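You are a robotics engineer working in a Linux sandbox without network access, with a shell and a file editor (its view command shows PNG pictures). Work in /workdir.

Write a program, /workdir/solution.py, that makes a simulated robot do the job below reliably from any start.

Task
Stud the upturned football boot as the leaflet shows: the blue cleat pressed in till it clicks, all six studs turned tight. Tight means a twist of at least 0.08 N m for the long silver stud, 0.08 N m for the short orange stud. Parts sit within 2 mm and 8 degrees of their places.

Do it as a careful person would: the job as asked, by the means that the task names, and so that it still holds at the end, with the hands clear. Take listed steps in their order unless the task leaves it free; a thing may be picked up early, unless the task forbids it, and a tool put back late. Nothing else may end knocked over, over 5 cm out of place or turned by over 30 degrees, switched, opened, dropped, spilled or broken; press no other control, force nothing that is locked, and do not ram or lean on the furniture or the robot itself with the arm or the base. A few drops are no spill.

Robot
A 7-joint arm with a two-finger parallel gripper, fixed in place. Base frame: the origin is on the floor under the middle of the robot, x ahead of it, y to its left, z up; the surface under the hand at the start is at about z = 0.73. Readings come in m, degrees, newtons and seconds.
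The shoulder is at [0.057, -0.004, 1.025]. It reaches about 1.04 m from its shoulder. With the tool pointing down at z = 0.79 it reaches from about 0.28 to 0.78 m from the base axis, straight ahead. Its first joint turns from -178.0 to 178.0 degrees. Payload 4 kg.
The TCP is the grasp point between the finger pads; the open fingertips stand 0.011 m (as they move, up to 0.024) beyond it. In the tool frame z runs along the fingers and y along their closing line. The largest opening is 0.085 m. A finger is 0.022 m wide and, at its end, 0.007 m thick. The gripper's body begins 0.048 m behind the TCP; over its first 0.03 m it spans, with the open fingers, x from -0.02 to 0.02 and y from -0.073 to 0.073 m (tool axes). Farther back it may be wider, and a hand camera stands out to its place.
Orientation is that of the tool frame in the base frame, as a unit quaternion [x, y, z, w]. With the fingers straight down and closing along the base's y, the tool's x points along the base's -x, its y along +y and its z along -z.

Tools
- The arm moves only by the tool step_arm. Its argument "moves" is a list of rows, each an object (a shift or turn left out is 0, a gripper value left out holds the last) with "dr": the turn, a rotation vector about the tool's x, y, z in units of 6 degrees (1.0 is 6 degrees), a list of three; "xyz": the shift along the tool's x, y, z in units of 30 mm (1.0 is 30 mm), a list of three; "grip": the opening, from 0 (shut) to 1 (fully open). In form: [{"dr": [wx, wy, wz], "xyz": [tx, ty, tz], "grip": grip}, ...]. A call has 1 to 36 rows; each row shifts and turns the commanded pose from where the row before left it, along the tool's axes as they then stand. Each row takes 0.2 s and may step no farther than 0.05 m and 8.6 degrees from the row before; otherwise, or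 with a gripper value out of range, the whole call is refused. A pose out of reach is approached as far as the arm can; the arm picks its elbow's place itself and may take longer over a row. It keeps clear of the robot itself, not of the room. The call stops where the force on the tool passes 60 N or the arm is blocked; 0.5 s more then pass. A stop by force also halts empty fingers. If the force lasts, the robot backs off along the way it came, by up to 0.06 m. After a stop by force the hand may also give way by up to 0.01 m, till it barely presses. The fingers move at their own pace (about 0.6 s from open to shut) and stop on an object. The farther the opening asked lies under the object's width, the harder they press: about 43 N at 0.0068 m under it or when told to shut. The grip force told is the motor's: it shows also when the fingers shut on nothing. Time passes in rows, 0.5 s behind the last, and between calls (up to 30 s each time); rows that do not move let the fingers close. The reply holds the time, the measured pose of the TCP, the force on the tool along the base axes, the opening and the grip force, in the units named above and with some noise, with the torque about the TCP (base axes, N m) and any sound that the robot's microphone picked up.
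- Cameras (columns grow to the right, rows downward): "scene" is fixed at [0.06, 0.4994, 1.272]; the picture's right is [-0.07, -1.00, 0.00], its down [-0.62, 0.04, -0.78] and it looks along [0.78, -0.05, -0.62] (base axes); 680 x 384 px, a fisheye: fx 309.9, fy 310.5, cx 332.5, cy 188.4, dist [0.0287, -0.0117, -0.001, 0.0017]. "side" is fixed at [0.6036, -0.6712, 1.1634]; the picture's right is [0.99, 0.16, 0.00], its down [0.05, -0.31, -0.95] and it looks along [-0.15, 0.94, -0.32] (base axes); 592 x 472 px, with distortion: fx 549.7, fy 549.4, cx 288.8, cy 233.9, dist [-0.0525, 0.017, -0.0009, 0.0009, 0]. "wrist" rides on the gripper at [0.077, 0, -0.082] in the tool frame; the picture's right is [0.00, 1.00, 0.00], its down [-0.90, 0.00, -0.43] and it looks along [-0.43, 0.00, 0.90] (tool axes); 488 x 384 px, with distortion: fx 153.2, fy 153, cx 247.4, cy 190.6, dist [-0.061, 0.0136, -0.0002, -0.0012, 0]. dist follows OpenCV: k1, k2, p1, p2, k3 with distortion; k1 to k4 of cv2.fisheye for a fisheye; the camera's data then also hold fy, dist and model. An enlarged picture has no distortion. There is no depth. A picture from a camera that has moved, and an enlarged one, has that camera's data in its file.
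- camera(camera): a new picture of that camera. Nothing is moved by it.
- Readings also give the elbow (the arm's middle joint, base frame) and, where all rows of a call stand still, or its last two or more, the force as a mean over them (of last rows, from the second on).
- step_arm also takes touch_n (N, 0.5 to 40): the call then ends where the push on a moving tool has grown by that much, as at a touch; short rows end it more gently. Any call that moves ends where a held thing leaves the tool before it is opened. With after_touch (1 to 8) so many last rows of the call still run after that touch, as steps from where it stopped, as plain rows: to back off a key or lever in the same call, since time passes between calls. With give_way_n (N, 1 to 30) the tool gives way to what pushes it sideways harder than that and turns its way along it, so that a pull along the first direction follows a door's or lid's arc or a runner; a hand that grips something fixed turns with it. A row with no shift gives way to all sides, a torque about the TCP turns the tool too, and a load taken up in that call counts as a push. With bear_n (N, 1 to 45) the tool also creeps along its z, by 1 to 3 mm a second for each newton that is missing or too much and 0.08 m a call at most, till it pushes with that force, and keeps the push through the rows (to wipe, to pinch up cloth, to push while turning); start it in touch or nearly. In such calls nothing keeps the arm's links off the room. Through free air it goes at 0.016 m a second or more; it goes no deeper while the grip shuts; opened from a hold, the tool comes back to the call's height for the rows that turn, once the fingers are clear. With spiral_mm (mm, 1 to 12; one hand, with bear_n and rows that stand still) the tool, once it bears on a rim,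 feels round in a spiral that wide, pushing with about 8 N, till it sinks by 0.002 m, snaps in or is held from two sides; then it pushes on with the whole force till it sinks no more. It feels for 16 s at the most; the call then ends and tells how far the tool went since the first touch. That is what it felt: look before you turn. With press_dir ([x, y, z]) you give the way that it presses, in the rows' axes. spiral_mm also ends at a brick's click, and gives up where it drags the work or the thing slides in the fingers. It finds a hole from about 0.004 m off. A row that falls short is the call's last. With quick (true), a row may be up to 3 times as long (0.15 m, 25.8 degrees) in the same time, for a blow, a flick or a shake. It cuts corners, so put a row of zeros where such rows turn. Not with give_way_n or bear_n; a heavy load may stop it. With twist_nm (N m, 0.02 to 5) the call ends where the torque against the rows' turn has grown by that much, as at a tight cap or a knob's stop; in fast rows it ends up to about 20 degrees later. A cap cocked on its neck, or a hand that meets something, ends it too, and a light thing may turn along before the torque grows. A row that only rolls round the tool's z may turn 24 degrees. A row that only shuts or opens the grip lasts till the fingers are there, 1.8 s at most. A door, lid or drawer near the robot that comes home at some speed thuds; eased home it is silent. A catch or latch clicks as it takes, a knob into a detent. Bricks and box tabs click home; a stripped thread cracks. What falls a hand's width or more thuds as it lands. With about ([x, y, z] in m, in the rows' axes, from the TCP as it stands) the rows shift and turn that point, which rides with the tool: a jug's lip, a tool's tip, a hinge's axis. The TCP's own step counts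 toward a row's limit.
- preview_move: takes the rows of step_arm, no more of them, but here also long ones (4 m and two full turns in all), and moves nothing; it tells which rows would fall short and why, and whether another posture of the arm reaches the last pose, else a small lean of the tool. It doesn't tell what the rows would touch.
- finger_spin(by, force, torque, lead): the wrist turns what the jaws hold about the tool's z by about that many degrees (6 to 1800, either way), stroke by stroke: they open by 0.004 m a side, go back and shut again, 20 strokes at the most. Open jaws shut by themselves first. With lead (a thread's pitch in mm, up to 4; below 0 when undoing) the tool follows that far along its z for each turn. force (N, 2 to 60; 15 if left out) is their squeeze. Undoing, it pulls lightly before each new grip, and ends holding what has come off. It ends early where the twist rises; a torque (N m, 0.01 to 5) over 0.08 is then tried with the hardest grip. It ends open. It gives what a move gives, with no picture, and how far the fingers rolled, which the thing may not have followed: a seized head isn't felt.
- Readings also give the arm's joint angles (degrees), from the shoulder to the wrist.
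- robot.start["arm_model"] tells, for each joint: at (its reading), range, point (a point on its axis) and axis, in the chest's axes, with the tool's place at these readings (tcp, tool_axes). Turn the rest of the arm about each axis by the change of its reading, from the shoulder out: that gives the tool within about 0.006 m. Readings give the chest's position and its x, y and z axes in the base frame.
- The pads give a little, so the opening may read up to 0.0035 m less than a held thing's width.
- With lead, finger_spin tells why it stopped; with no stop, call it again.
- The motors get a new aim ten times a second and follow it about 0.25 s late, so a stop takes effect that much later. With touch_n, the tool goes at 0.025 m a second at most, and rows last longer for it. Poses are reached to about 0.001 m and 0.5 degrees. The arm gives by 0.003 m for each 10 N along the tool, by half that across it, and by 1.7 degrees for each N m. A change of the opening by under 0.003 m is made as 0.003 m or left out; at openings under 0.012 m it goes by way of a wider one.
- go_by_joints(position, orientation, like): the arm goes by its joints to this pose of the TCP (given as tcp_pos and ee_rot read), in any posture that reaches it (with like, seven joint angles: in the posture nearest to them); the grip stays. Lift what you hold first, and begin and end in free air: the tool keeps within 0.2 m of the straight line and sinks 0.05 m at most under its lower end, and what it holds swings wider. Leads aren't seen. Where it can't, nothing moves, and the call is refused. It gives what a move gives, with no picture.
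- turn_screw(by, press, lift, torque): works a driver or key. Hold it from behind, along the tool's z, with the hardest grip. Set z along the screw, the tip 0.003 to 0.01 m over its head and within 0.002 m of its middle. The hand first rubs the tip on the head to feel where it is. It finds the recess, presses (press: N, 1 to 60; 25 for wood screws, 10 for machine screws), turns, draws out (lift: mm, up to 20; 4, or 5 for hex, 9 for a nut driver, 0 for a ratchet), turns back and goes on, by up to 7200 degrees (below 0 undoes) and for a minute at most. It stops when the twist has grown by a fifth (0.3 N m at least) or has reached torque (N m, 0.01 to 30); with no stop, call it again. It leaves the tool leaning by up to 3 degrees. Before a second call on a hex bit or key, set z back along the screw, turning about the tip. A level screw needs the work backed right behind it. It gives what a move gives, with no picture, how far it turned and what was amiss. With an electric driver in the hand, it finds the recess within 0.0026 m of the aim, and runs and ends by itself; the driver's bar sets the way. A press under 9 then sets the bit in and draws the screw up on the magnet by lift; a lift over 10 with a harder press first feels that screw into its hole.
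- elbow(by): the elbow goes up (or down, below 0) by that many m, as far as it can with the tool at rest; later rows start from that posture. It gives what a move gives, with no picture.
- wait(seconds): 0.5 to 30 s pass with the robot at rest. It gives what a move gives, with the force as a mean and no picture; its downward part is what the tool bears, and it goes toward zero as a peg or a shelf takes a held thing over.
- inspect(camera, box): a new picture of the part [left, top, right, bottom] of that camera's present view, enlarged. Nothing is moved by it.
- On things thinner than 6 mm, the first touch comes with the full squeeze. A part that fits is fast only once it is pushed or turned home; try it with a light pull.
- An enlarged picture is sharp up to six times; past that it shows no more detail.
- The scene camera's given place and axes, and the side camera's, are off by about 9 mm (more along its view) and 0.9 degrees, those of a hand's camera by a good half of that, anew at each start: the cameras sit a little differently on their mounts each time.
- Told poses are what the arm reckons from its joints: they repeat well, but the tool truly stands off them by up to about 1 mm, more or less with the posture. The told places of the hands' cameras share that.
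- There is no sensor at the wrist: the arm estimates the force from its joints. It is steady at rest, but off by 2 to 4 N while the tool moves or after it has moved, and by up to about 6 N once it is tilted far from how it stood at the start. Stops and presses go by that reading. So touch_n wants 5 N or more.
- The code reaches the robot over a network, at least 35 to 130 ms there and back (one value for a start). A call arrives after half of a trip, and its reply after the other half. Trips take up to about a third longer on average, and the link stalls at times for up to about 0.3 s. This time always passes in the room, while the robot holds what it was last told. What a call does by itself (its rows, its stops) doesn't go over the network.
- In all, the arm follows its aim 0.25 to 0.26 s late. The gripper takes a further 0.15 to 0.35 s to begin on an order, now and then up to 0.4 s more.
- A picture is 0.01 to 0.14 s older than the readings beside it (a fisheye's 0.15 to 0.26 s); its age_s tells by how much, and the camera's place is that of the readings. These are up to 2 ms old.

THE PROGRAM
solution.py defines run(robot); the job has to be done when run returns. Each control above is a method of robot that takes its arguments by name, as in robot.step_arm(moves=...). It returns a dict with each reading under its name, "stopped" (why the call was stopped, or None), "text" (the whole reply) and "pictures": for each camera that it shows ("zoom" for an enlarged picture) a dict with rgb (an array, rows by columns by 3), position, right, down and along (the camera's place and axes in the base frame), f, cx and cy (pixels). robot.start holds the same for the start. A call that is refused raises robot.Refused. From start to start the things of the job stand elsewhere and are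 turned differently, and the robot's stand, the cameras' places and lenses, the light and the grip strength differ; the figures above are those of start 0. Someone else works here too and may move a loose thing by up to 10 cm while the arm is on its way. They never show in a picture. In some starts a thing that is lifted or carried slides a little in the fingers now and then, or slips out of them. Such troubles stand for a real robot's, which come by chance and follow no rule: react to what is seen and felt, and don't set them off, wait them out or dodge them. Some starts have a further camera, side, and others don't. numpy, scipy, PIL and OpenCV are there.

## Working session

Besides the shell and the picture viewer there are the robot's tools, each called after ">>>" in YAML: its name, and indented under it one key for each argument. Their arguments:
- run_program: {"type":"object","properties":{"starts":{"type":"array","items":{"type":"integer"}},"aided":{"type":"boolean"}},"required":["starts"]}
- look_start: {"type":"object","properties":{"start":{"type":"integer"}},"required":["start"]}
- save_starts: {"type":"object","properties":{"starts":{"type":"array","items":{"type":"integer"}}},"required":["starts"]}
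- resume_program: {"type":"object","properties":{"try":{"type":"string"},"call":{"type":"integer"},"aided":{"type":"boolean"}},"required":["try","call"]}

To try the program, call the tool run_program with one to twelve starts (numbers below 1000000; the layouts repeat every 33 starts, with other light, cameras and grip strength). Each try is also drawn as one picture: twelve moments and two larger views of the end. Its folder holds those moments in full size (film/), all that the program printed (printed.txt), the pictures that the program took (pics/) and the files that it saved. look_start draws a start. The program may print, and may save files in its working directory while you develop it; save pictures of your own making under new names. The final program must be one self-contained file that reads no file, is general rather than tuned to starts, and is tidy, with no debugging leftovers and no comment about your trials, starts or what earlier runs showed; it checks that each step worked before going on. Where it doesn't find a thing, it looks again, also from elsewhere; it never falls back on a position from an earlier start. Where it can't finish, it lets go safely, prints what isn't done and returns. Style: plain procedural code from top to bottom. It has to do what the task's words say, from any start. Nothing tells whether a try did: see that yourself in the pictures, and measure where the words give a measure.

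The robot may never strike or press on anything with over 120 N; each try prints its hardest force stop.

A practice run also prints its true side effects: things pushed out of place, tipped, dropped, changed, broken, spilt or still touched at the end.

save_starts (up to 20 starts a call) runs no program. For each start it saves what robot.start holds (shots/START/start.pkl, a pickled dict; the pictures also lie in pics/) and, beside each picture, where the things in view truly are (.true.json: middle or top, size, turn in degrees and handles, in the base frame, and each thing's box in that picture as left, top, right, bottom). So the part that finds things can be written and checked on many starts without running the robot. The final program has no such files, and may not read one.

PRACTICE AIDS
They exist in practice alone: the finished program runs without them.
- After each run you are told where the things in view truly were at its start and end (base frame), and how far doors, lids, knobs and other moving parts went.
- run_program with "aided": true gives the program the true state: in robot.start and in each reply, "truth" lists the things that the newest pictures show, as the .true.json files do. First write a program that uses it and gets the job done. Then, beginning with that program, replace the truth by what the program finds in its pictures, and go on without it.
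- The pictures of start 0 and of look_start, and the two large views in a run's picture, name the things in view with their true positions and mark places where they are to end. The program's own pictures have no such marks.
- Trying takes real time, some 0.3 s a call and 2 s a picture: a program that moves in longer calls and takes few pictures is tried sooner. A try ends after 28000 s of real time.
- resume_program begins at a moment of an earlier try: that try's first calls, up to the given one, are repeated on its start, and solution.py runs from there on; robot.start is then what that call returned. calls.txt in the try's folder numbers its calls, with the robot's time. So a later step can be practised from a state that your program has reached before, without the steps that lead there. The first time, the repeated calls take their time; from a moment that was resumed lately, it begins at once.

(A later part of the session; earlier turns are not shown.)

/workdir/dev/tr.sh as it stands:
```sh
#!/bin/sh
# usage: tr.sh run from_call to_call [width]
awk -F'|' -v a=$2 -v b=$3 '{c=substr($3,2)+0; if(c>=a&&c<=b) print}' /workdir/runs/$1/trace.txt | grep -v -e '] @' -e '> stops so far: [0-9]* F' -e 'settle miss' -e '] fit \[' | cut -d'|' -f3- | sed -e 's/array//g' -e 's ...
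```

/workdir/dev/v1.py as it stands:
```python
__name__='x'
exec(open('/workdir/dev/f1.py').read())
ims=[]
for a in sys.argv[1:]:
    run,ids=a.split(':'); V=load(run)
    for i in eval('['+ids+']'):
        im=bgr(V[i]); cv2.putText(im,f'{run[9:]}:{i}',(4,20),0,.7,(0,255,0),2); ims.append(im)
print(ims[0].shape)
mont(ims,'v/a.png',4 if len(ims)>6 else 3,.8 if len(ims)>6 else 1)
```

>>> run_program:
  starts: [131,134,141,142,143,144,145,146,147,149,150,151]
  aided: true

```text
start 131: the program ran to its end; ended at 1049 s after 617 calls; force stops 0; side effects: none; picture: runs/052_start131/film.png
truly, at the start (base frame, m): blue centre cleat middle [0.431, -0.537, 0.736], turned -122.0 degrees; long silver stud middle [0.425, -0.577, 0.738], turned -128.0 degrees; long silver stud middle [0.361, -0.54, 0.738], turned -144.0 degrees; short orange stud middle [0.246, -0.576, 0.738], turned -124.0 degrees; short orange stud middle [0.187, -0.564, 0.738], turned 35.0 degrees; short orange stud middle [0.45, -0.499, 0.738], turned 156.0 degrees; short orange stud middle [0.273, -0.576, 0.738], turned -133.0 degrees; worn heel tip middle [-0.128, -0.543, 0.87], turned -90.0 degrees; black heel tip middle [-0.01, -0.531, 0.745], turned -90.0 degrees; worn heel tip middle [-0.232, -0.543, 0.87], turned -90.0 degrees; black heel tip middle [-0.01, -0.597, 0.745], turned -90.0 degrees
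truly, at the end (base frame, m): blue centre cleat middle [0.217, -0.644, 0.866], turned 0.0 degrees; long silver stud middle [0.368, -0.667, 0.874], turned 40.0 degrees; long silver stud middle [0.368, -0.624, 0.874], turned 30.0 degrees; short orange stud middle [0.182, -0.618, 0.872], turned -129.0 degrees; short orange stud middle [0.248, -0.675, 0.872], turned 70.0 degrees; short orange stud middle [0.248, -0.617, 0.872], turned 1.0 degrees; short orange stud middle [0.182, -0.665, 0.872], turned -130.0 degrees; black heel tip middle [-0.01, -0.531, 0.745], turned -90.0 degrees; black heel tip middle [-0.01, -0.597, 0.745], turned -90.0 degrees
[1049 c617] The cleat is in and the studs are tight.
end t=1049 real=1094 calls=617 views=162 fitted=7

start 134: the program ran to its end; ended at 1123 s after 654 calls; force stops 0; side effects: none; picture: runs/052_start134/film.png
truly, at the start (base frame, m): blue centre cleat middle [0.527, -0.543, 0.736], turned 95.0 degrees; long silver stud middle [0.459, -0.26, 0.738], turned -129.0 degrees; long silver stud middle [0.529, -0.186, 0.738], turned -59.0 degrees; short orange stud middle [0.526, -0.391, 0.738], turned 8.0 degrees; short orange stud middle [0.487, -0.37, 0.75], turned 99.0 degrees; short orange stud middle [0.552, -0.439, 0.738], turned -55.0 degrees; short orange stud middle [0.577, -0.257, 0.738], turned 56.0 degrees
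truly, at the end (base frame, m): blue centre cleat middle [0.644, -0.383, 0.866], turned -90.0 degrees; long silver stud middle [0.624, -0.232, 0.874], turned -59.0 degrees; long silver stud middle [0.667, -0.232, 0.874], turned 140.0 degrees; short orange stud middle [0.665, -0.418, 0.872], turned 70.0 degrees; short orange stud middle [0.675, -0.351, 0.872], turned 60.0 degrees; short orange stud middle [0.617, -0.352, 0.872], turned 61.0 degrees; short orange stud middle [0.618, -0.418, 0.872], turned -119.0 degrees; black heel tip middle [0.531, -0.61, 0.745], turned 0.0 degrees; black heel tip middle [0.597, -0.61, 0.745], turned 0.0 degrees
[95 c69] Setback: the arm was stopped on its way: the held thing left the tool; the commanded pose is now the measured one.
[1123 c654] The cleat is in and the studs are tight.
end t=1123 real=1094 calls=654 views=169 fitted=7

start 141: the program ran to its end; ended at 639 s after 455 calls; force stops 0; side effects: none; picture: runs/052_start141/film.png
truly, at the start (base frame, m): blue centre cleat middle [0.728, 0.052, 0.736], turned 63.0 degrees; long silver stud middle [0.552, 0.062, 0.738], turned -151.0 degrees; long silver stud middle [0.486, 0.119, 0.738], turned -148.0 degrees; short orange stud middle [0.637, -0.014, 0.738], turned 1.0 degrees; short orange stud middle [0.317, 0.25, 0.738], turned -135.0 degrees; short orange stud middle [0.551, -0.068, 0.738], turned -107.0 degrees; short orange stud middle [0.441, 0.059, 0.738], turned 21.0 degrees; boot leaflet middle [0.306, 0.461, 0.863], turned -43.0 degrees; yellow sneaker middle [0.008, 0.714, 1.038], turned -135.0 degrees
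truly, at the end (base frame, m): blue centre cleat middle [0.62, 0.149, 0.866], turned 133.0 degrees; long silver stud middle [0.552, 0.062, 0.738], turned -151.0 degrees; long silver stud middle [0.486, 0.119, 0.738], turned -148.0 degrees; short orange stud middle [0.637, -0.014, 0.738], turned 1.0 degrees; short orange stud middle [0.317, 0.25, 0.738], turned -135.0 degrees; short orange stud middle [0.551, -0.068, 0.738], turned -107.0 degrees; short orange stud middle [0.441, 0.059, 0.738], turned 21.0 degrees; worn heel tip middle [0.792, -0.167, 0.87], turned 45.0 degrees; black heel tip middle [0.701, -0.091, 0.745], turned 45.0 degrees; black heel tip middle [0.747, -0.045, 0.745], turned 45.0 degrees
[84 c68] Setback: the blue cleat is not where it was seen.
[340 c225] Setback: the blue cleat did not stay where it was put.
[455 c294] Setback: the cleat did not click in.
[473 c310] Setback: the cleat did not click in.
[492 c328] Setback: the cleat did not click in.
[513 c348] Setback: the cleat did not click in.
[534 c368] Setback: the cleat did not click in.
[552 c385] Setback: the cleat did not click in.
[570 c401] Setback: the cleat did not click in.
[587 c416] Setback: the cleat did not click in.
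[604 c431] Setback: the cleat did not click in.
[624 c449] Setback: the cleat did not click in.
[639 c455] Not done, still to be fitted: blue cleat, long silver stud, long silver stud, short orange stud, short orange stud, short orange stud, short orange stud.
end t=639 real=717 calls=455 views=171 fitted=0

start 142: the program ran to its end; ended at 1081 s after 641 calls; force stops 0; side effects: none; picture: runs/052_start142/film.png
truly, at the start (base frame, m): blue centre cleat middle [0.518, 0.127, 0.736], turned -152.0 degrees; long silver stud middle [0.375, 0.129, 0.738], turned -89.0 degrees; long silver stud middle [0.53, 0.064, 0.738], turned 34.0 degrees; short orange stud middle [0.572, 0.081, 0.738], turned 23.0 degrees; short orange stud middle [0.675, -0.083, 0.738], turned 16.0 degrees; short orange stud middle [0.468, 0.126, 0.738], turned -79.0 degrees; short orange stud middle [0.392, 0.219, 0.738], turned 172.0 degrees
truly, at the end (base frame, m): blue centre cleat middle [0.656, 0.114, 0.866], turned 135.0 degrees; long silver stud middle [0.565, 0.236, 0.874], turned 66.0 degrees; long silver stud middle [0.534, 0.206, 0.874], turned 106.0 degrees; short orange stud middle [0.695, 0.104, 0.872], turned 125.0 degrees; short orange stud middle [0.614, 0.117, 0.872], turned 105.0 degrees; short orange stud middle [0.662, 0.071, 0.872], turned 105.0 degrees; short orange stud middle [0.655, 0.158, 0.872], turned 175.0 degrees; black heel tip middle [0.736, -0.127, 0.745], turned 45.0 degrees; black heel tip middle [0.783, -0.08, 0.745], turned 45.0 degrees
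[1081 c641] The cleat is in and the studs are tight.
end t=1081 real=999 calls=641 views=175 fitted=7

start 143: the program ran to its end; ended at 1015 s after 626 calls; force stops 0; side effects: none; picture: runs/052_start143/film.png
truly, at the start (base frame, m): blue centre cleat middle [0.62, 0.094, 0.736], turned 133.0 degrees; long silver stud middle [0.484, 0.201, 0.738], turned -135.0 degrees; long silver stud middle [0.436, 0.189, 0.738], turned -62.0 degrees; short orange stud middle [0.709, 0.002, 0.738], turned -21.0 degrees; short orange stud middle [0.658, 0.049, 0.738], turned -172.0 degrees; short orange stud middle [0.484, 0.094, 0.738], turned 101.0 degrees; short orange stud middle [0.57, 0.13, 0.738], turned -98.0 degrees; boot leaflet middle [0.431, 0.437, 0.863], turned -45.0 degrees
truly, at the end (base frame, m): blue centre cleat middle [0.726, 0.114, 0.866], turned 135.0 degrees; long silver stud middle [0.636, 0.236, 0.874], turned 125.0 degrees; long silver stud middle [0.605, 0.206, 0.874], turned 105.0 degrees; short orange stud middle [0.685, 0.117, 0.872], turned 110.0 degrees; short orange stud middle [0.733, 0.071, 0.872], turned 105.0 degrees; short orange stud middle [0.766, 0.104, 0.872], turned 165.0 degrees; short orange stud middle [0.726, 0.158, 0.872], turned 175.0 degrees; black heel tip middle [0.807, -0.127, 0.745], turned 45.0 degrees; black heel tip middle [0.853, -0.08, 0.745], turned 45.0 degrees; worn heel tip middle [0.898, -0.202, 0.87], turned 45.0 degrees
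[1015 c626] The cleat is in and the studs are tight.
end t=1015 real=952 calls=626 views=160 fitted=7

start 144: the program ran to its end; ended at 1158 s after 719 calls; force stops 0; side effects: none; picture: runs/052_start144/film.png
truly, at the start (base frame, m): blue centre cleat middle [0.661, 0.053, 0.736], turned -9.0 degrees; long silver stud middle [0.439, 0.128, 0.738], turned -58.0 degrees; long silver stud middle [0.485, 0.088, 0.738], turned -147.0 degrees; short orange stud middle [0.735, -0.003, 0.738], turned -126.0 degrees; short orange stud middle [0.685, -0.058, 0.738], turned 75.0 degrees; short orange stud middle [0.442, 0.226, 0.738], turned 46.0 degrees; short orange stud middle [0.524, 0.162, 0.738], turned 65.0 degrees; boot leaflet middle [0.388, 0.473, 0.863], turned -45.0 degrees; yellow sneaker middle [0.078, 0.714, 1.038], turned -135.0 degrees
truly, at the end (base frame, m): blue centre cleat middle [0.691, 0.149, 0.866], turned 135.0 degrees; long silver stud middle [0.57, 0.241, 0.874], turned 105.0 degrees; long silver stud middle [0.6, 0.272, 0.874], turned -175.0 degrees; short orange stud middle [0.69, 0.193, 0.872], turned 175.0 degrees; short orange stud middle [0.649, 0.152, 0.872], turned 105.0 degrees; short orange stud middle [0.731, 0.14, 0.872], turned 75.0 degrees; short orange stud middle [0.697, 0.107, 0.872], turned 115.0 degrees; black heel tip middle [0.771, -0.091, 0.745], turned 45.0 degrees; black heel tip middle [0.818, -0.045, 0.745], turned 45.0 degrees
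[235 c169] Setback: the long silver stud sits askew in the fingers.
[1158 c719] The cleat is in and the studs are tight.
end t=1158 real=1062 calls=719 views=209 fitted=7

start 145: the program ran to its end; ended at 958 s after 587 calls; force stops 0; side effects: none; picture: runs/052_start145/film.png
truly, at the start (base frame, m): blue centre cleat middle [0.697, 0.079, 0.736], turned -78.0 degrees; long silver stud middle [0.432, 0.292, 0.738], turned -128.0 degrees; long silver stud middle [0.428, 0.228, 0.738], turned 113.0 degrees; short orange stud middle [0.519, 0.269, 0.738], turned -179.0 degrees; short orange stud middle [0.444, 0.175, 0.738], turned 148.0 degrees; short orange stud middle [0.688, -0.063, 0.738], turned -107.0 degrees; short orange stud middle [0.654, 0.124, 0.738], turned 7.0 degrees; boot leaflet middle [0.411, 0.503, 0.863], turned -47.0 degrees; yellow sneaker middle [0.114, 0.749, 1.038], turned -135.0 degrees
truly, at the end (base frame, m): blue centre cleat middle [0.727, 0.184, 0.866], turned 135.0 degrees; long silver stud middle [0.605, 0.277, 0.874], turned 105.0 degrees; long silver stud middle [0.636, 0.307, 0.874], turned 125.0 degrees; short orange stud middle [0.766, 0.175, 0.872], turned 175.0 degrees; short orange stud middle [0.726, 0.228, 0.872], turned 165.0 degrees; short orange stud middle [0.685, 0.187, 0.872], turned 105.0 degrees; short orange stud middle [0.733, 0.142, 0.872], turned 165.0 degrees; black heel tip middle [0.807, -0.056, 0.745], turned 45.0 degrees; black heel tip middle [0.853, -0.009, 0.745], turned 45.0 degrees
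[958 c587] The cleat is in and the studs are tight.
end t=958 real=921 calls=587 views=158 fitted=7

start 146: the program ran to its end; ended at 198 s after 134 calls; force stops 0; side effects: none; picture: runs/052_start146/film.png
truly, at the start (base frame, m): blue centre cleat middle [0.615, 0.076, 0.736], turned -124.0 degrees; long silver stud middle [0.556, 0.144, 0.738], turned 14.0 degrees; long silver stud middle [0.651, 0.05, 0.738], turned -51.0 degrees; short orange stud middle [0.719, -0.023, 0.738], turned -133.0 degrees; short orange stud middle [0.468, 0.296, 0.738], turned 97.0 degrees; short orange stud middle [0.702, 0.171, 0.738], turned 60.0 degrees; short orange stud middle [0.733, 0.026, 0.738], turned 155.0 degrees; boot leaflet middle [0.471, 0.509, 0.863], turned -49.0 degrees
truly, at the end (base frame, m): blue centre cleat middle [0.762, 0.22, 0.866], turned 135.0 degrees; long silver stud middle [0.556, 0.144, 0.738], turned 14.0 degrees; long silver stud middle [0.651, 0.05, 0.738], turned -51.0 degrees; short orange stud middle [0.719, -0.023, 0.738], turned -133.0 degrees; short orange stud middle [0.468, 0.296, 0.738], turned 97.0 degrees; short orange stud middle [0.702, 0.171, 0.738], turned 60.0 degrees; short orange stud middle [0.733, 0.026, 0.738], turned 155.0 degrees; black heel tip middle [0.842, -0.021, 0.745], turned 45.0 degrees; black heel tip middle [0.889, 0.026, 0.745], turned 45.0 degrees; worn heel tip middle [0.934, -0.096, 0.87], turned 45.0 degrees
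[198 c134] Stopped: there is no room for the hand over the place of the long silver stud.
[198 c134] Not done, still to be fitted: long silver stud, long silver stud, short orange stud, short orange stud, short orange stud, short orange stud.
end t=198 real=210 calls=134 views=44 fitted=1

start 147: the program ran to its end; ended at 1105 s after 664 calls; force stops 0; side effects: none; picture: runs/052_start147/film.png
truly, at the start (base frame, m): blue centre cleat middle [0.461, 0.031, 0.736], turned -151.0 degrees; long silver stud middle [0.567, -0.062, 0.738], turned 133.0 degrees; long silver stud middle [0.514, 0.137, 0.738], turned -103.0 degrees; short orange stud middle [0.591, 0.087, 0.738], turned 128.0 degrees; short orange stud middle [0.354, 0.138, 0.738], turned 47.0 degrees; short orange stud middle [0.538, 0.097, 0.738], turned -74.0 degrees; short orange stud middle [0.639, -0.145, 0.738], turned 150.0 degrees; boot leaflet middle [0.298, 0.386, 0.863], turned -48.0 degrees
truly, at the end (base frame, m): blue centre cleat middle [0.656, 0.114, 0.866], turned 135.0 degrees; long silver stud middle [0.565, 0.236, 0.874], turned 126.0 degrees; long silver stud middle [0.534, 0.206, 0.874], turned 115.0 degrees; short orange stud middle [0.614, 0.117, 0.872], turned 105.0 degrees; short orange stud middle [0.695, 0.104, 0.872], turned 125.0 degrees; short orange stud middle [0.662, 0.071, 0.872], turned 105.0 degrees; short orange stud middle [0.655, 0.158, 0.872], turned 175.0 degrees; black heel tip middle [0.736, -0.127, 0.745], turned 45.0 degrees; black heel tip middle [0.783, -0.08, 0.745], turned 45.0 degrees; worn heel tip middle [0.828, -0.202, 0.87], turned 45.0 degrees
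[1105 c664] The cleat is in and the studs are tight.
end t=1105 real=1039 calls=664 views=180 fitted=7

start 149: the program ran to its end; ended at 1000 s after 599 calls; force stops 0; side effects: none; picture: runs/052_start149/film.png
truly, at the start (base frame, m): blue centre cleat middle [0.532, 0.084, 0.736], turned -31.0 degrees; long silver stud middle [0.68, -0.024, 0.738], turned -120.0 degrees; long silver stud middle [0.491, -0.012, 0.738], turned -22.0 degrees; short orange stud middle [0.518, 0.135, 0.738], turned 19.0 degrees; short orange stud middle [0.392, 0.128, 0.738], turned 32.0 degrees; short orange stud middle [0.642, -0.002, 0.738], turned -102.0 degrees; short orange stud middle [0.686, -0.111, 0.738], turned 54.0 degrees
truly, at the end (base frame, m): blue centre cleat middle [0.691, 0.078, 0.866], turned 135.0 degrees; long silver stud middle [0.57, 0.17, 0.874], turned 105.0 degrees; long silver stud middle [0.6, 0.201, 0.874], turned 128.0 degrees; short orange stud middle [0.731, 0.069, 0.872], turned 125.0 degrees; short orange stud middle [0.697, 0.036, 0.872], turned 105.0 degrees; short orange stud middle [0.649, 0.081, 0.872], turned 105.0 degrees; short orange stud middle [0.69, 0.122, 0.872], turned 175.0 degrees; black heel tip middle [0.771, -0.162, 0.745], turned 45.0 degrees; black heel tip middle [0.818, -0.115, 0.745], turned 45.0 degrees
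[1000 c599] The cleat is in and the studs are tight.
end t=1000 real=934 calls=599 views=151 fitted=7

start 150: the program ran to its end; ended at 1211 s after 716 calls; force stops 0; side effects: none; picture: runs/052_start150/film.png
truly, at the start (base frame, m): blue centre cleat middle [0.63, 0.113, 0.736], turned 171.0 degrees; long silver stud middle [0.441, 0.217, 0.738], turned -99.0 degrees; long silver stud middle [0.771, 0.023, 0.738], turned 67.0 degrees; short orange stud middle [0.793, -0.03, 0.738], turned -56.0 degrees; short orange stud middle [0.613, 0.035, 0.738], turned 175.0 degrees; short orange stud middle [0.725, 0.06, 0.738], turned 9.0 degrees; short orange stud middle [0.571, 0.251, 0.738], turned -62.0 degrees; boot leaflet middle [0.449, 0.481, 0.863], turned -43.0 degrees
truly, at the end (base frame, m): blue centre cleat middle [0.762, 0.149, 0.866], turned 135.0 degrees; long silver stud middle [0.671, 0.272, 0.874], turned 125.0 degrees; long silver stud middle [0.641, 0.241, 0.874], turned 47.0 degrees; short orange stud middle [0.72, 0.152, 0.872], turned 105.0 degrees; short orange stud middle [0.768, 0.106, 0.872], turned 125.0 degrees; short orange stud middle [0.801, 0.14, 0.872], turned -174.0 degrees; short orange stud middle [0.761, 0.193, 0.872], turned 165.0 degrees; black heel tip middle [0.842, -0.091, 0.745], turned 45.0 degrees
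[740 c447] Setback: the short orange stud sits askew in the fingers.
[933 c556] Setback: the short orange stud sits askew in the fingers.
[1211 c716] The cleat is in and the studs are tight.
end t=1211 real=1078 calls=716 views=171 fitted=7

start 151: the program ran to its end; ended at 1038 s after 598 calls; force stops 0; side effects: none; picture: runs/052_start151/film.png
truly, at the start (base frame, m): blue centre cleat middle [0.586, 0.254, 0.736], turned -55.0 degrees; long silver stud middle [0.395, 0.391, 0.738], turned -48.0 degrees; long silver stud middle [0.455, 0.253, 0.738], turned 56.0 degrees; short orange stud middle [0.467, 0.348, 0.738], turned 25.0 degrees; short orange stud middle [0.506, 0.517, 0.738], turned 30.0 degrees; short orange stud middle [0.518, 0.476, 0.738], turned 5.0 degrees; short orange stud middle [0.392, 0.487, 0.738], turned 130.0 degrees; worn heel tip middle [0.493, 0.022, 0.87], turned 0.0 degrees
truly, at the end (base frame, m): blue centre cleat middle [0.594, 0.367, 0.866], turned 90.0 degrees; long silver stud middle [0.616, 0.518, 0.874], turned 100.0 degrees; long silver stud middle [0.573, 0.518, 0.874], turned 100.0 degrees; short orange stud middle [0.567, 0.399, 0.872], turned -9.0 degrees; short orange stud middle [0.615, 0.332, 0.872], turned 80.0 degrees; short orange stud middle [0.568, 0.332, 0.872], turned 101.0 degrees; short orange stud middle [0.625, 0.398, 0.872], turned 41.0 degrees; black heel tip middle [0.481, 0.14, 0.745], turned 0.0 degrees; black heel tip middle [0.547, 0.14, 0.745], turned 0.0 degrees; worn heel tip middle [0.493, 0.022, 0.87], turned 0.0 degrees
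[1038 c598] The cleat is in and the studs are tight.
end t=1038 real=973 calls=598 views=154 fitted=7
```

```bash
cd /workdir; sh dev/tr.sh 052_start141 55 330 240 | grep -v "identify silver\|identify orange"
```

```text
c64|v40] identify cleat [206. 158. -8.] c(205.9,168.2,-10.2)t90b18/1.53 TRUE ('centre', ([ 3.62, -5.09, -2.13]), 90)
c64|v40] survey c(205.9,168.2,-10.2)t90b18/1.53 o(189.7,53.0,-8.0)t90b45/1.32 o(166.3,-46.4,-8.0)t90b-62/1.27 o(-225.3,10.9,-8.0)t90b-90/1.11 o(-2.1,-34.1,-8.0)t90b65/1.00 s(74.7,46.8,-8.0)t90b-106/0.97 s(-12.4,40.8,-8.0)t90b-102/0.92
c64|v40] move take c(205.9,168.2,-10.2)t90b18/1.53 (19, -8, 0) False False
c68|v41] identify cleat [206. 168. -10.] None TRUE None
c68|v41] PRINT Setback: the blue cleat is not where it was seen.
c76|v42] leaflet [-167. 66. -14.]
c122|v80] identify cleat [-237. 109. -8.] None TRUE None
c141|v93] NO WAY (90, 60, 0)
c141|v93] NO WAY (60, 60, 0)
c141|v93] NO WAY (90, 60, 0)
c168|v112] identify cleat [267. 202. -8.] c(265.7,202.8,-10.2)t90b17/1.47 TRUE ('centre', ([ 0.91, -2.48, -2.13]), 90)
c177|v121] survey c(265.7,202.8,-10.2)t90b17/1.47 o(189.4,52.9,-8.0)t90b46/1.31 o(166.1,-46.5,-8.0)t90b-62/1.29 o(-225.3,10.5,-8.0)t90b-90/1.13 o(-2.3,-34.3,-8.0)t90b65/1.03 s(74.4,46.7,-8.0)t90b-106/0.98 s(-12.5,40.7,-8.0)t90b-102/0.91
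c177|v121] move relay c(265.7,202.8,-10.2)t90b17/1.47 (-73, -8, 0) (-170, -8, 0) [220.39 34.07 -12.97]
c182|v122] identify cleat [266. 203. -10.] c(263.0,206.4,-10.2)t90b16/1.61 TRUE ('centre', ([ 1.72, 1.94, -2.13]), 90)
c182|v122] move relay c(263.0,206.4,-10.2)t90b16/1.47 (-74, -8, 0) (-170, -8, 0) [220.39 34.07 -12.97]
c186|v123] identify cleat [263. 206. -10.] c(262.6,206.0,-10.2)t90b14/1.53 TRUE ('centre', ([ 1.12, 1.96, -2.13]), 90)
c190|v123] pick None w19.2
c199|v124] identify cleat [220. 35. -8.] c(221.1,34.0,-10.2)t90b-81/1.46 TRUE ('centre', ([ 1.93, -0.66, -2.13]), 90)
c199|v124] move take c(221.1,34.0,-10.2)t90b-81/1.46 (-81, -8, 0) False False
c203|v125] identify cleat [221. 34. -10.] c(220.0,34.7,-10.2)t90b-81/1.33 TRUE ('centre', ([ 1.7 , 0.63, -2.13]), 90)
c207|v125] pick None w20.8
c209|v126] held w20.8 prior [-11.75 -0. -0.35] a82 fit [-11.68 -0.75 -0.28] a82 1.46 free [-11.68 -0.76 -0.28] a83 1.60 TRUE (([-10.05, 0.38, -2.55]), 90, 90)
c215|v127] held w20.8 prior [-11.68 -0. -0.28] a82 fit [-11.23 -0.64 0.12] a82 1.41 free [-11.34 -0.63 0.19] a82 1.44 TRUE (([-14.22, 1.62, -1.5 ]), 0, 0)
c220|v127] touch 4.40 off [ 0.4 -0.22] (90, 83, 0)
c221|v127] > the tool went since the first touch: [0.0035, 0.0039, -0.006] | stopped in row 3: it sank and bears again, or is held from two sides; the commanded pose is now the measured one F [-1.5, 2.0, 0.4]
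c221|v127] in -2.59 off [3.62 3.19]
c225|v128] identify cleat [138. -0. 2.] None TRUE ('centre', None, 0)
c225|v128] PRINT Setback: the blue cleat did not stay where it was put.
c235|v129] leaflet [-167. 66. -14.]
c239|v133] identify cleat [151. -2. -8.] c(140.2,-1.8,2.5)t0b46/1.22 TRUE ('centre', ([-2.78, -2.76, -1.47]), 0)
c256|v146] survey o(164.4,-46.8,-8.0)t90b-61/1.39 c(140.2,-1.8,2.5)t0b46/1.22 o(188.6,57.0,-8.0)t90b45/1.15 o(-4.3,-35.0,-8.0)t90b65/1.07 o(-226.9,10.0,-8.0)t90b-90/1.06 s(-14.6,40.2,-8.0)t90b-102/1.03 s(72.5,46.3,-8.0)t90b-105/0.99
c256|v146] move take c(140.2,-1.8,2.5)t0b46/1.22 (-1, 0, 0) False False
c260|v147] identify cleat [140. -2. 2.] c(139.3,3.0,9.5)t180b178/1.05 TRUE ('centre', ([0.1 , 1.22, 5.53]), 0)
c260|v147] move relay c(139.3,3.0,9.5)t180b178/1.22 (89, 0, 0) (45, 60, 0) [226.3 5.3 -7.52]
c264|v148] identify cleat [139. 3. 9.] c(139.9,2.0,2.5)t0b46/1.33 TRUE ('centre', ([-0.28, 0.04, -1.47]), 0)
c264|v148] move take c(139.9,2.0,2.5)t0b46/1.22 (-2, 0, 0) False False
c268|v149] identify cleat [140. 2. 2.] c(138.8,3.1,2.5)t0b46/1.20 TRUE ('centre', ([-0.18, 1.64, -1.47]), 0)
c274|v149] pick None w12.0
c278|v150] held w12.0 prior [-0.15 -0. -0.03] a-0 fit [-0.38 -0.39 -0.22] a-0 1.27 free [-1.32 -0.34 -0.56] a23 1.35 TRUE (([ 0.77, 0.52, -2.3 ]), 0, 0)
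c281|v151] touch 0.48 off [0.37 0.1 ] (0, 0, 0)
c282|v151] > the tool went since the first touch: [-0.0023, 0.0043, -0.0059] | stopped in row 3: it sank and bears again, or is held from two sides; the commanded pose is now the measured one F [0.9, -1.1, 1.7]
c282|v151] in -5.42 off [-2.05 4.45]
c287|v152] standing 12 {'name': 'blue centre cleat', 'centre': [0.62, 0.149, 0.867], 'size': [0.021, 0.012, 0.019], 'yaw': 133.0, 'tilt': 0, 'foot_top_z': [0.857, 0.876]}
c293|v152] > heard: snap F [-4.4, -2.4, 15.6]
c294|v152] PRINT Setback: the cleat did not click in.
c301|v153] standing 12 {'name': 'blue centre cleat', 'centre': [0.62, 0.149, 0.866], 'size': [0.021, 0.012, 0.019], 'yaw': 133.0, 'tilt': 0, 'foot_top_z': [0.856, 0.875]}
c304|v154] standing 13 {'name': 'blue centre cleat', 'centre': [0.62, 0.149, 0.866], 'size': [0.021, 0.012, 0.019], 'yaw': 133.0, 'tilt': 0, 'foot_top_z': [0.856, 0.875]}
c310|v154] PRINT Setback: the cleat did not click in.
c317|v155] standing 12 {'name': 'blue centre cleat', 'centre': [0.62, 0.149, 0.866], 'size': [0.021, 0.012, 0.019], 'yaw': 133.0, 'tilt': 0, 'foot_top_z': [0.856, 0.875]}
c320|v156] standing 12 {'name': 'blue centre cleat', 'centre': [0.62, 0.149, 0.866], 'size': [0.021, 0.012, 0.019], 'yaw': 133.0, 'tilt': 0, 'foot_top_z': [0.856, 0.875]}
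c328|v156] PRINT Setback: the cleat did not click in.
```

```bash
cd /workdir && sh dev/tr.sh 052_start146 0 330 240 | grep -v "identify"; grep -h "work name" runs/*_start14/trace.txt runs/*_start113/trace.txt | cut -c1-140; sh dev/tr.sh 052_start144 140 200 240 | grep -v "identify";  sh dev/tr.sh 052_start150 420 580 240 | grep -v "identify"
```

```text
c16|v11] leaflet [-149. 42. -14.]
c38|v22] bench [-1.98 0.78 6.56] [ 0.14 -0.16 0.55] 0.9979 rack [609.47 151.12 745.73] -45.01 boot [ -0.07 158. 117.2 ] -45.04
c38|v22] work namespace(heading=90, lean=15, stroke=0, seat=([0.76, 0.22, 0.86]), turned=None)
c43|v23] leaflet [-146.4 40.91 -13.72]
c58|v34] survey c(56.9,-48.6,-10.2)t90b-169/1.22 o(50.6,80.6,-8.0)t90b105/1.19 o(-202.9,2.6,-8.0)t90b141/1.13 o(200.5,-44.8,-8.0)t90b-87/1.05 s(100.3,-41.3,-8.0)t90b-5/0.97 o(174.9,0.1,-8.0)t90b-160/0.88 s(-33.2,-41.8,-8.0)t90b59/0.88
c58|v34] move take c(56.9,-48.6,-10.2)t90b-169/1.22 (-169, -8, 0) False False
c66|v35] pick None w20.8
c68|v36] held w20.8 prior [-11.72 -0. -1.57] a82 fit [-11.65 0.12 -1.5 ] a82 1.43 free [-11.59 0.14 -1.65] a80 1.45 TRUE (([-12.38, -0.68, -2.03]), 90, 90)
c73|v37] held w20.8 prior [-11.65 0. -1.5 ] a82 fit [-11.65 -0.2 -1.5 ] a82 1.58 free [-11.59 -0.21 -1.65] a82 1.58 TRUE (([-11.84, 0.78, -2.47]), 0, 0)
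c75|v37] touch -3.97 off [0.13 0.08] (90, 82, 0)
c76|v37] in -6.80 off [ 0.14 -0.36]
c80|v38] move take c(138.1,0.8,2.5)t0b45/1.24 (91, 15, 0) False False
c91|v39] pick None w20.8
c95|v40] held w20.8 prior [-4.56 0. 1.18] a15 fit [-4.4 0.04 1.3 ] a15 1.54 free [-4.29 0.05 1.48] a12 1.63 TRUE (([-4.55, 0.94, 1.19]), 0, 0)
c100|v41] touch -3.97 off [ 0.22 -0.28] (90, 15, 0)
c101|v41] in -5.87 off [0.65 0.07]
c106|v42] standing 15 {'name': 'blue centre cleat', 'centre': [0.762, 0.22, 0.867], 'size': [0.021, 0.012, 0.019], 'yaw': 135.0, 'tilt': 0, 'foot_top_z': [0.857, 0.876]}
c122|v42] > heard: snap F [-8.2, -2.3, 21.5]
c123|v42] pressed True
c123|v42] work None
c134|v43] leaflet [-173. 42. -14.]
c134|v43] work None
c134|v43] PRINT Stopped: there is no room for the hand over the place of the long silver stud.
c134|v43] PRINT Not done, still to be fitted: long silver stud, long silver stud, short orange stud, short orange stud, short orange stud, short orange stud.
c134|v43] END
[  58|  44|c38|v22] work namespace(heading=90, lean=15, stroke=0, seat=array([0.76, 0.22, 0.86]), turned=None)
[  44|  43|c38|v22] work namespace(heading=90, lean=15, stroke=0, seat=array([0.76, 0.22, 0.86]), turned=None)
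[ 267| 220|c138|v45] work namespace(heading=150, lean=25, stroke=60, seat=array([0.67, 0.34, 0.86]), turned=None)
[ 403| 330|c214|v65] work namespace(heading=30, lean=0, stroke=60, seat=array([0.64, 0.31, 0.86]), turned=None)
[ 572| 467|c309|v86] work namespace(heading=80, lean=25, stroke=60, seat=array([0.76, 0.27, 0.86]), turned=None)
[ 704| 573|c379|v104] work namespace(heading=70, lean=10, stroke=60, seat=array([0.72, 0.22, 0.86]), turned=None)
[ 837| 685|c453|v120] work namespace(heading=80, lean=25, stroke=60, seat=array([0.8 , 0.21, 0.86]), turned=None)
[1011| 825|c529|v135] work namespace(heading=80, lean=15, stroke=60, seat=array([0.77, 0.18, 0.86]), turned=None)
c152|v67] survey o(-171.5,34.7,-8.0)t90b90/1.38 o(-68.6,47.3,-8.0)t90b110/1.36 o(197.1,80.4,-8.0)t90b-81/1.19 o(200.0,6.8,-8.0)t90b-59/1.12 s(-44.1,-31.9,-8.0)t90b-101/1.08 s(-105.1,-36.8,-8.0)t90b-13/0.98
c152|v67] move take s(-44.1,-31.9,-8.0)t90b-101/1.08 (-102, 0, 0) False False
c161|v68] pick None w18.5
c163|v69] held w18.5 prior [-4.04 -0. -5.95] a90 fit [-3.96 -0.23 -5.89] a90 1.30 free [-4.04 -0.23 -5.95] a91 1.33 TRUE (([-3.75, -0.07, -5.8 ]), 90, 90)
c169|v70] held w18.1 prior [-3.96 0. -5.89] a90 fit [-5.56 -0.14 -5.89] a90 0.72 free [-5.78 -0.07 -6.1 ] a93 0.73 TRUE (([-4.4 , -0.14, -8.57]), 4, 0)
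c169|v70] PRINT Setback: the long silver stud sits askew in the fingers.
c182|v71] leaflet [-174.13 71.63 -14.06]
c422|v117] pick None w20.0
c430|v118] move take o(205.6,39.3,-8.0)t90b-79/1.41 (-79, 0, 0) False False
c438|v119] pick None w18.5
c440|v120] held w18.5 prior [-6.27 -0. -5.95] a90 fit [-6.34 -0.51 -6.01] a90 1.26 free [-6.34 -0.51 -5.96] a90 1.28 TRUE (([-5.82, -0.21, -6.09]), 90, 90)
c447|v121] held w17.7 prior [-6.34 0. -6.01] a90 fit [-6.34 -0.2 -6.01] a90 0.71 free [-6.34 -0.2 -5.96] a90 0.73 TRUE (([-5.9 , -0.02, -6.82]), 1, 0)
c447|v121] PRINT Setback: the short orange stud sits askew in the fingers.
c460|v122] leaflet [-181.15 77.88 -14.04]
c465|v127] survey o(94.6,68.5,-8.0)t90b53/1.08 o(33.2,-28.7,-8.0)t90b-139/1.00 o(-10.9,50.3,-8.0)t90b-69/0.98
c465|v127] move take o(-10.9,50.3,-8.0)t90b-69/0.98 (-69, 0, 0) False False
c473|v128] pick None w18.5
c475|v129] held w18.5 prior [-6.13 0. -6.28] a90 fit [-6.28 -0.64 -6.41] a90 1.33 free [-6.27 -0.64 -6.36] a89 1.34 TRUE (([-5.92, -0.87, -5.72]), 90, 90)
c482|v130] held w18.5 prior [-6.28 -0. -6.41] a90 fit [-6.13 -0.16 -6.28] a90 1.35 free [-6.05 -0.16 -6.26] a89 1.40 TRUE (([-6.4 , 0.29, -6.89]), 1, 0)
c485|v130] touch -3.38 off [-0.31 -0.02] (75, 90, 0)
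c486|v130] in -5.38 off [ 0.09 -0.32]
c490|v131] move take o(0.5,-0.1,4.0)t0b44/1.43 (45, 0, 0) False False
c500|v132] pick None w16.1
c504|v133] held w16.1 prior [ 0.03 -0. -2.06] a0 fit [ 0.03 -0.48 -2.06] a0 1.14 free [ 0. -0.49 -2.12] a1 1.19 TRUE (([-0.25, 0.35, -1.8 ]), 0, 0)
c505|v134] sole miss [0.08 0.3 0. ]
c512|v134] touch -0.26 off [ 0.52 -0.04] (60, 0, 0)
c518|v134] touch -1.00 off [ 0.32 -0.26] (60, 0, 0)
c524|v135] standing 15 {'name': 'short orange stud', 'centre': [0.72, 0.152, 0.872], 'size': [0.016, 0.018, 0.02], 'yaw': 105.0, 'tilt': 0, 'foot_top_z': [0.862, 0.882]}
c524|v135] work namespace(heading=80, lean=20, stroke=60, seat=([0.8 , 0.14, 0.86]), turned=None)
c528|v136] leaflet [-181.15 77.88 -14.04]
c531|v139] survey o(94.4,67.9,-8.0)t90b53/1.08 o(33.1,-29.1,-8.0)t90b-140/0.98
c531|v139] move relay o(94.4,67.9,-8.0)t90b53/1.08 (-37, -16, 0) (-45, -16, 0) [126.35 47.65 -11.47]
c539|v140] pick None w20.0
c546|v141] move take o(130.4,44.9,-8.0)t90b44/1.33 (44, 0, 0) False False
c554|v142] pick None w17.9
c556|v143] held w17.9 prior [-6.58 -0. -5.86] a90 fit [-7.1 -0.29 -6.33] a90 0.63 free [-7.1 -0.3 -6.38] a90 0.64 TRUE (([-6.49, 0.8 , -7. ]), 90, 90)
c556|v143] PRINT Setback: the short orange stud sits askew in the fingers.
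c567|v144] leaflet [-181.15 77.88 -14.04]
c571|v148] survey o(171.3,44.6,-8.0)t90b-69/1.29 o(33.2,-29.0,-8.0)t90b-139/0.99
c571|v148] move take o(171.3,44.6,-8.0)t90b-69/1.29 (-69, 0, 0) False False
c579|v149] pick None w18.5grep: runs/*_start113/trace.txt: No such file or directory
```

```bash
cd /workdir && head -20 runs/052_start141/trace.txt | cut -c1-220; grep -h "] bench" runs/0[45]*/trace.txt | cut -c18-200; grep -h -B1 "] bench" runs/0[45]*/trace.txt | grep "fit" | awk '{printf "%s %s; ", $(NF-1), $NF}'; python3 dev/v1.py 052_start141:0,1,2,3,4,5,6,7,8,9,10,11,12,13,14,15,16,17,18,19
```

```text
[  10|  14|c15|v10] fit [8. 6.]
[  12|  14|c16|v11] leaflet [-170.   66.  -14.]
[  18|  24|c22|v15] fit [14. 11.]
[  21|  29|c28|v19] fit [22. 15.]
[  24|  33|c31|v20] fit [27. 15.]
[  26|  38|c34|v21] fit [31. 15.]
[  30|  45|c38|v22] fit [31.  9.]
[  31|  45|c38|v22] fit [31. 15.]
[  32|  45|c38|v22] bench [ 4.68 -1.23 15.04] [-0.45 -0.21  1.45] 0.9974 rack [467.83  79.96 744.05] -46.39 boot [  0.05 158.21 116.61] -46.46
[  32|  45|c38|v22] @ fit_part
[  34|  45|c38|v22] work namespace(heading=0, lean=0, stroke=0, seat=array([0.62, 0.15, 0.86]), turned=None)
[  34|  45|c38|v22] @ survey
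[  43|  57|c43|v23] leaflet [-167.   66.  -14.]
[  48|  57|c45|v25] identify orange [167. -49.  -8.] o(166.3,-46.4,-8.0)t90b-62/1.27 TRUE ('orange', array([-2.05, -4.45, -1.94]), 90)
[  51|  57|c46|v26] identify orange [ -1. -31.  -8.] o(-2.1,-34.1,-8.0)t90b65/1.00 TRUE ('orange', array([ 0.65, -1.05, -1.94]), 90)
[  52|  57|c47|v27] identify silver [-25. -68.  -8.] None TRUE None
[  52|  57|c48|v28] identify silver [-124.  -66.   -8.] None TRUE None
[  56|  57|c49|v29] identify silver [-12.  42.  -8.] s(-12.4,40.8,-8.0)t90b-102/0.92 TRUE ('silver', array([ 2.85, -1.95, -1.94]), 90)
[  61|  57|c50|v30] identify silver [77. 50. -8.] s(74.7,46.8,-8.0)t90b-106/0.97 TRUE ('silver', array([ 1.25, -3.85, -1.94]), 90)
[  66|  57|c51|v31] identify orange [184.  54.  -8.] o(189.7,53.0,-8.0)t90b45/1.32 TRUE ('orange', array([ 0.05, -6.85, -1.94]), 90)
9] bench [ 0.52  1.49 -1.84] [ 0.5  -0.21  0.16] 1.0007 rack [609.09 -62.84 746.17] -45.16 boot [ -0.08 158.21 116.78] -45.16
0] bench [-3.25 -5.05 -6.6 ] [0.37 0.43 0.26] 1.0006 rack [274.25 387.64 746.16] -0.19 boot [ -0.05 157.93 116.9 ] -0.17
2] bench [-0.44 -1.65 -5.81] [ 0.34 -0.09 -0.47] 0.9993 rack [609.42 -61.74 745.69] -44.75 boot [ -0.   158.11 116.72] -44.81
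0] bench [ 2.75 -4.79 -6.57] [ 0.27  0.07 -0.18] 0.9995 rack [274.09 387.41 746.23] 0.1 boot [  0.05 157.95 116.7 ] 0.04
2] bench [4.47 0.7  5.84] [ 0.    0.53 -0.7 ] 1.0032 rack [537.77   7.89 746.56] -44.84 boot [ -0.18 158.2  116.69] -44.85
9] bench [ 2.11 -2.27 13.4 ] [-0.11  0.2  -0.82] 1.0013 rack [609.37  78.78 746.36] -44.62 boot [ -0.05 158.09 117.04] -44.67
5] bench [-5.71 -3.58 -0.68] [-0.18  0.02 -0.24] 0.9993 rack [437.45 424.99 745.77] -89.95 boot [ -0.18 158.09 117.17] -89.95
2] bench [2.81 4.11 3.29] [ 0.07 -0.12  0.69] 0.9993 rack [504.24 -26.84 745.26] -45.1 boot [ -0.17 158.11 116.96] -45.09
9] bench [-1.23  1.63  0.73] [0.41 0.38 0.11] 0.9999 rack [609.92   7.77 745.97] -45.1 boot [ -0.18 158.08 117.12] -45.12
9] bench [-2.33  1.31  2.75] [ 0.19 -0.44  0.75] 1.0018 rack [572.46 -26.55 746.54] -44.79 boot [  0.09 158.32 116.65] -44.87
5] bench [ 2.18 -2.73  6.95] [ 0.1  -0.32  0.05] 1.0009 rack [468.5    8.28 746.5 ] -45.03 boot [ -0.32 157.98 117.32] -45.01
2] bench [ -0.07   0.17 -13.33] [-0.06  0.1  -0.  ] 1.0011 rack [608.27   8.14 746.9 ] -44.82 boot [  0.09 158.09 116.44] -44.89
9] bench [-2.78  3.18 -3.06] [-0.1   0.28 -0.77] 1.0036 rack [573.19 113.48 746.65] -44.83 boot [ -0.15 158.23 116.58] -44.84
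6] bench [-0.76  2.73 -1.96] [-0.46 -0.23  0.14] 0.9996 rack [539.23   8.74 746.15] -44.93 boot [ -0.16 158.06 117.25] -44.96
9] bench [4.19 2.74 3.58] [-0.13 -0.29 -0.1 ] 1.001 rack [ 275.24 -488.01  746.29] -180.0 boot [  0.01 157.85 117.2 ] 179.95
2] bench [-0.44 -1.57 13.78] [ 0.31 -0.29 -0.53] 1.0002 rack [ 387.12 -375.25  745.69] -90.03 boot [ -0.12 158.03 116.98] -90.06
2] bench [ 0.42 -1.74  5.26] [-0.11  0.17  0.44] 0.9995 rack [574.14 114.74 745.86] -44.95 boot [ -0.01 158.02 117.02] -44.98
0] bench [ 3.19 -5.8  -3.68] [0.37 0.16 0.09] 1.0015 rack [503.74  43.16 745.99] -45.06 boot [ -0.2  158.17 116.71] -45.03
2] bench [-0.19  0.38 -0.2 ] [0.29 0.28 0.01] 0.9992 rack [503.56 114.62 745.91] -45.03 boot [ -0.17 158.15 116.96] -45.03
9] bench [ 4.95 -0.31  2.07] [-0.06  0.2   0.54] 0.9999 rack [ 274.19 -486.86  746.08] 179.78 boot [ -0.11 158.1  116.81] 179.8
2] bench [ 1.79 -2.55 -5.09] [0.36 0.3  0.5 ] 1.0023 rack [502.98 -27.47 746.28] -44.81 boot [ -0.1  158.15 116.79] -44.81
2] bench [ 2.71 -1.52  7.06] [-0.01  0.17 -0.73] 1.0022 rack [468.26  78.89 745.71] -44.88 boot [ -0.12 158.   117.08] -44.87
6] bench [1.05 0.32 1.35] [ 0.2  -0.11 -0.44] 1.001 rack [ 486.15 -324.89  746.35] -89.5 boot [ -0.03 158.15 116.96] -89.56
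6] bench [ 0.59  5.99 -5.28] [-0.5   0.39 -0.28] 1.0006 rack [538.9    8.33 745.95] -45.23 boot [ -0.18 158.1  116.77] -45.23
0] bench [-6.59 -2.84 -0.57] [-0.3   0.32 -0.16] 1.0017 rack [538.46   7.83 746.14] -45.08 boot [ -0.14 158.18 116.69] -45.07
0] bench [0.51 2.9  0.06] [ 0.37 -0.04  0.28] 1.001 rack [503.48  43.36 746.13] -44.99 boot [ -0.14 158.08 117.16] -45.01
6] bench [-4.91 -1.42 11.86] [-0.23 -0.23  0.48] 0.9985 rack [539.25  79.42 745.79] -45.15 boot [ -0.14 158.01 117.12] -45.17
0] bench [3.97 0.3  2.53] [-0.11  0.44  0.25] 1.0008 rack [538.65   7.91 746.34] -45.32 boot [ -0.19 158.12 116.92] -45.32
9] bench [ 4.71 -0.34  2.79] [-0.03  0.25  0.45] 0.9992 rack [ 274.06 -486.93  745.65] 179.88 boot [ -0.21 158.25 116.58] 179.9
6] bench [1.02 0.47 0.81] [ 0.23 -0.1  -0.39] 1.0015 rack [ 486.17 -324.76  746.56] -89.55 boot [ -0.02 158.   117.42] -89.63
2] bench [ 4.68 -1.23 15.04] [-0.45 -0.21  1.45] 0.9974 rack [467.83  79.96 744.05] -46.39 boot [  0.05 158.21 116.61] -46.46
6] bench [ 3.33 -1.44  6.59] [-0.28 -0.28 -0.25] 1.0007 rack [503.01  43.59 746.78] -44.87 boot [ -0.21 158.13 116.97] -44.89
6] bench [-5.36  2.7   8.1 ] [-0.26 -0.27  0.19] 0.9991 rack [574.56  43.86 745.65] -44.9 boot [ -0.13 158.08 116.98] -44.9
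2] bench [ 1.65 -3.03 -1.7 ] [-0.08 -0.46  0.16] 1.0011 rack [538.77  78.95 746.06] -45.16 boot [ -0.08 158.14 116.68] -45.18
2] bench [2.58 6.09 8.75] [-0.37  0.55  0.12] 1.0015 rack [574.33 114.05 746.52] -45.1 boot [ -0.24 158.03 117.01] -45.1
2] bench [-1.98  0.78  6.56] [ 0.14 -0.16  0.55] 0.9979 rack [609.47 151.12 745.73] -45.01 boot [ -0.07 158.   117.2 ] -45.04
6] bench [-4.87 -7.48  3.69] [-0.3  -0.05 -0.36] 0.9984 rack [503.5   44.04 745.83] -45.09 boot [  0.01 158.1  116.57] -45.11
6] bench [ 0.43 -5.23  4.33] [-0.21 -0.14 -0.22] 1.0007 rack [538.44   8.67 745.96] -44.85 boot [ -0.02 158.23 116.59] -44.86
2] bench [-1.6  -1.51 13.81] [-0.09  0.28 -0.38] 1.0016 rack [609.87  79.61 746.06] -44.86 boot [ -0.19 157.92 117.26] -44.87
6] bench [-4.54 -4.19 -7.68] [-0.03 -0.24 -0.16] 1.0014 rack [436.76 424.8  746.14] -89.87 boot [ -0.16 158.1  116.7 ] -89.89
[35. 15.]; [36. 16.]; [35. 16.]; [36. 16.]; [35. 15.]; [35. 16.]; [36. 17.]; [35. 15.]; [35. 15.]; [35. 16.]; [35. 16.]; [35. 16.]; [35. 15.]; [35. 15.]; [36. 16.]; [36. 16.]; [35. 15.]; [35. 16.]; [35. 15.]; [35. 16.]; [35. 16.]; [35. 15.]; [29. 15.]; [34. 15.]; [36. 16.]; [35. 15.]; [36. 16.]; [35. 15.]; [35. 16.]; [29. 15.]; [31. 15.]; [35. 15.]; [35. 15.]; [35. 16.]; [34. 15.]; [35. 16.]; [36. 16.]; [36. 16.]; [35. 15.]; [36. 17.]; (385, 488, 3)
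```

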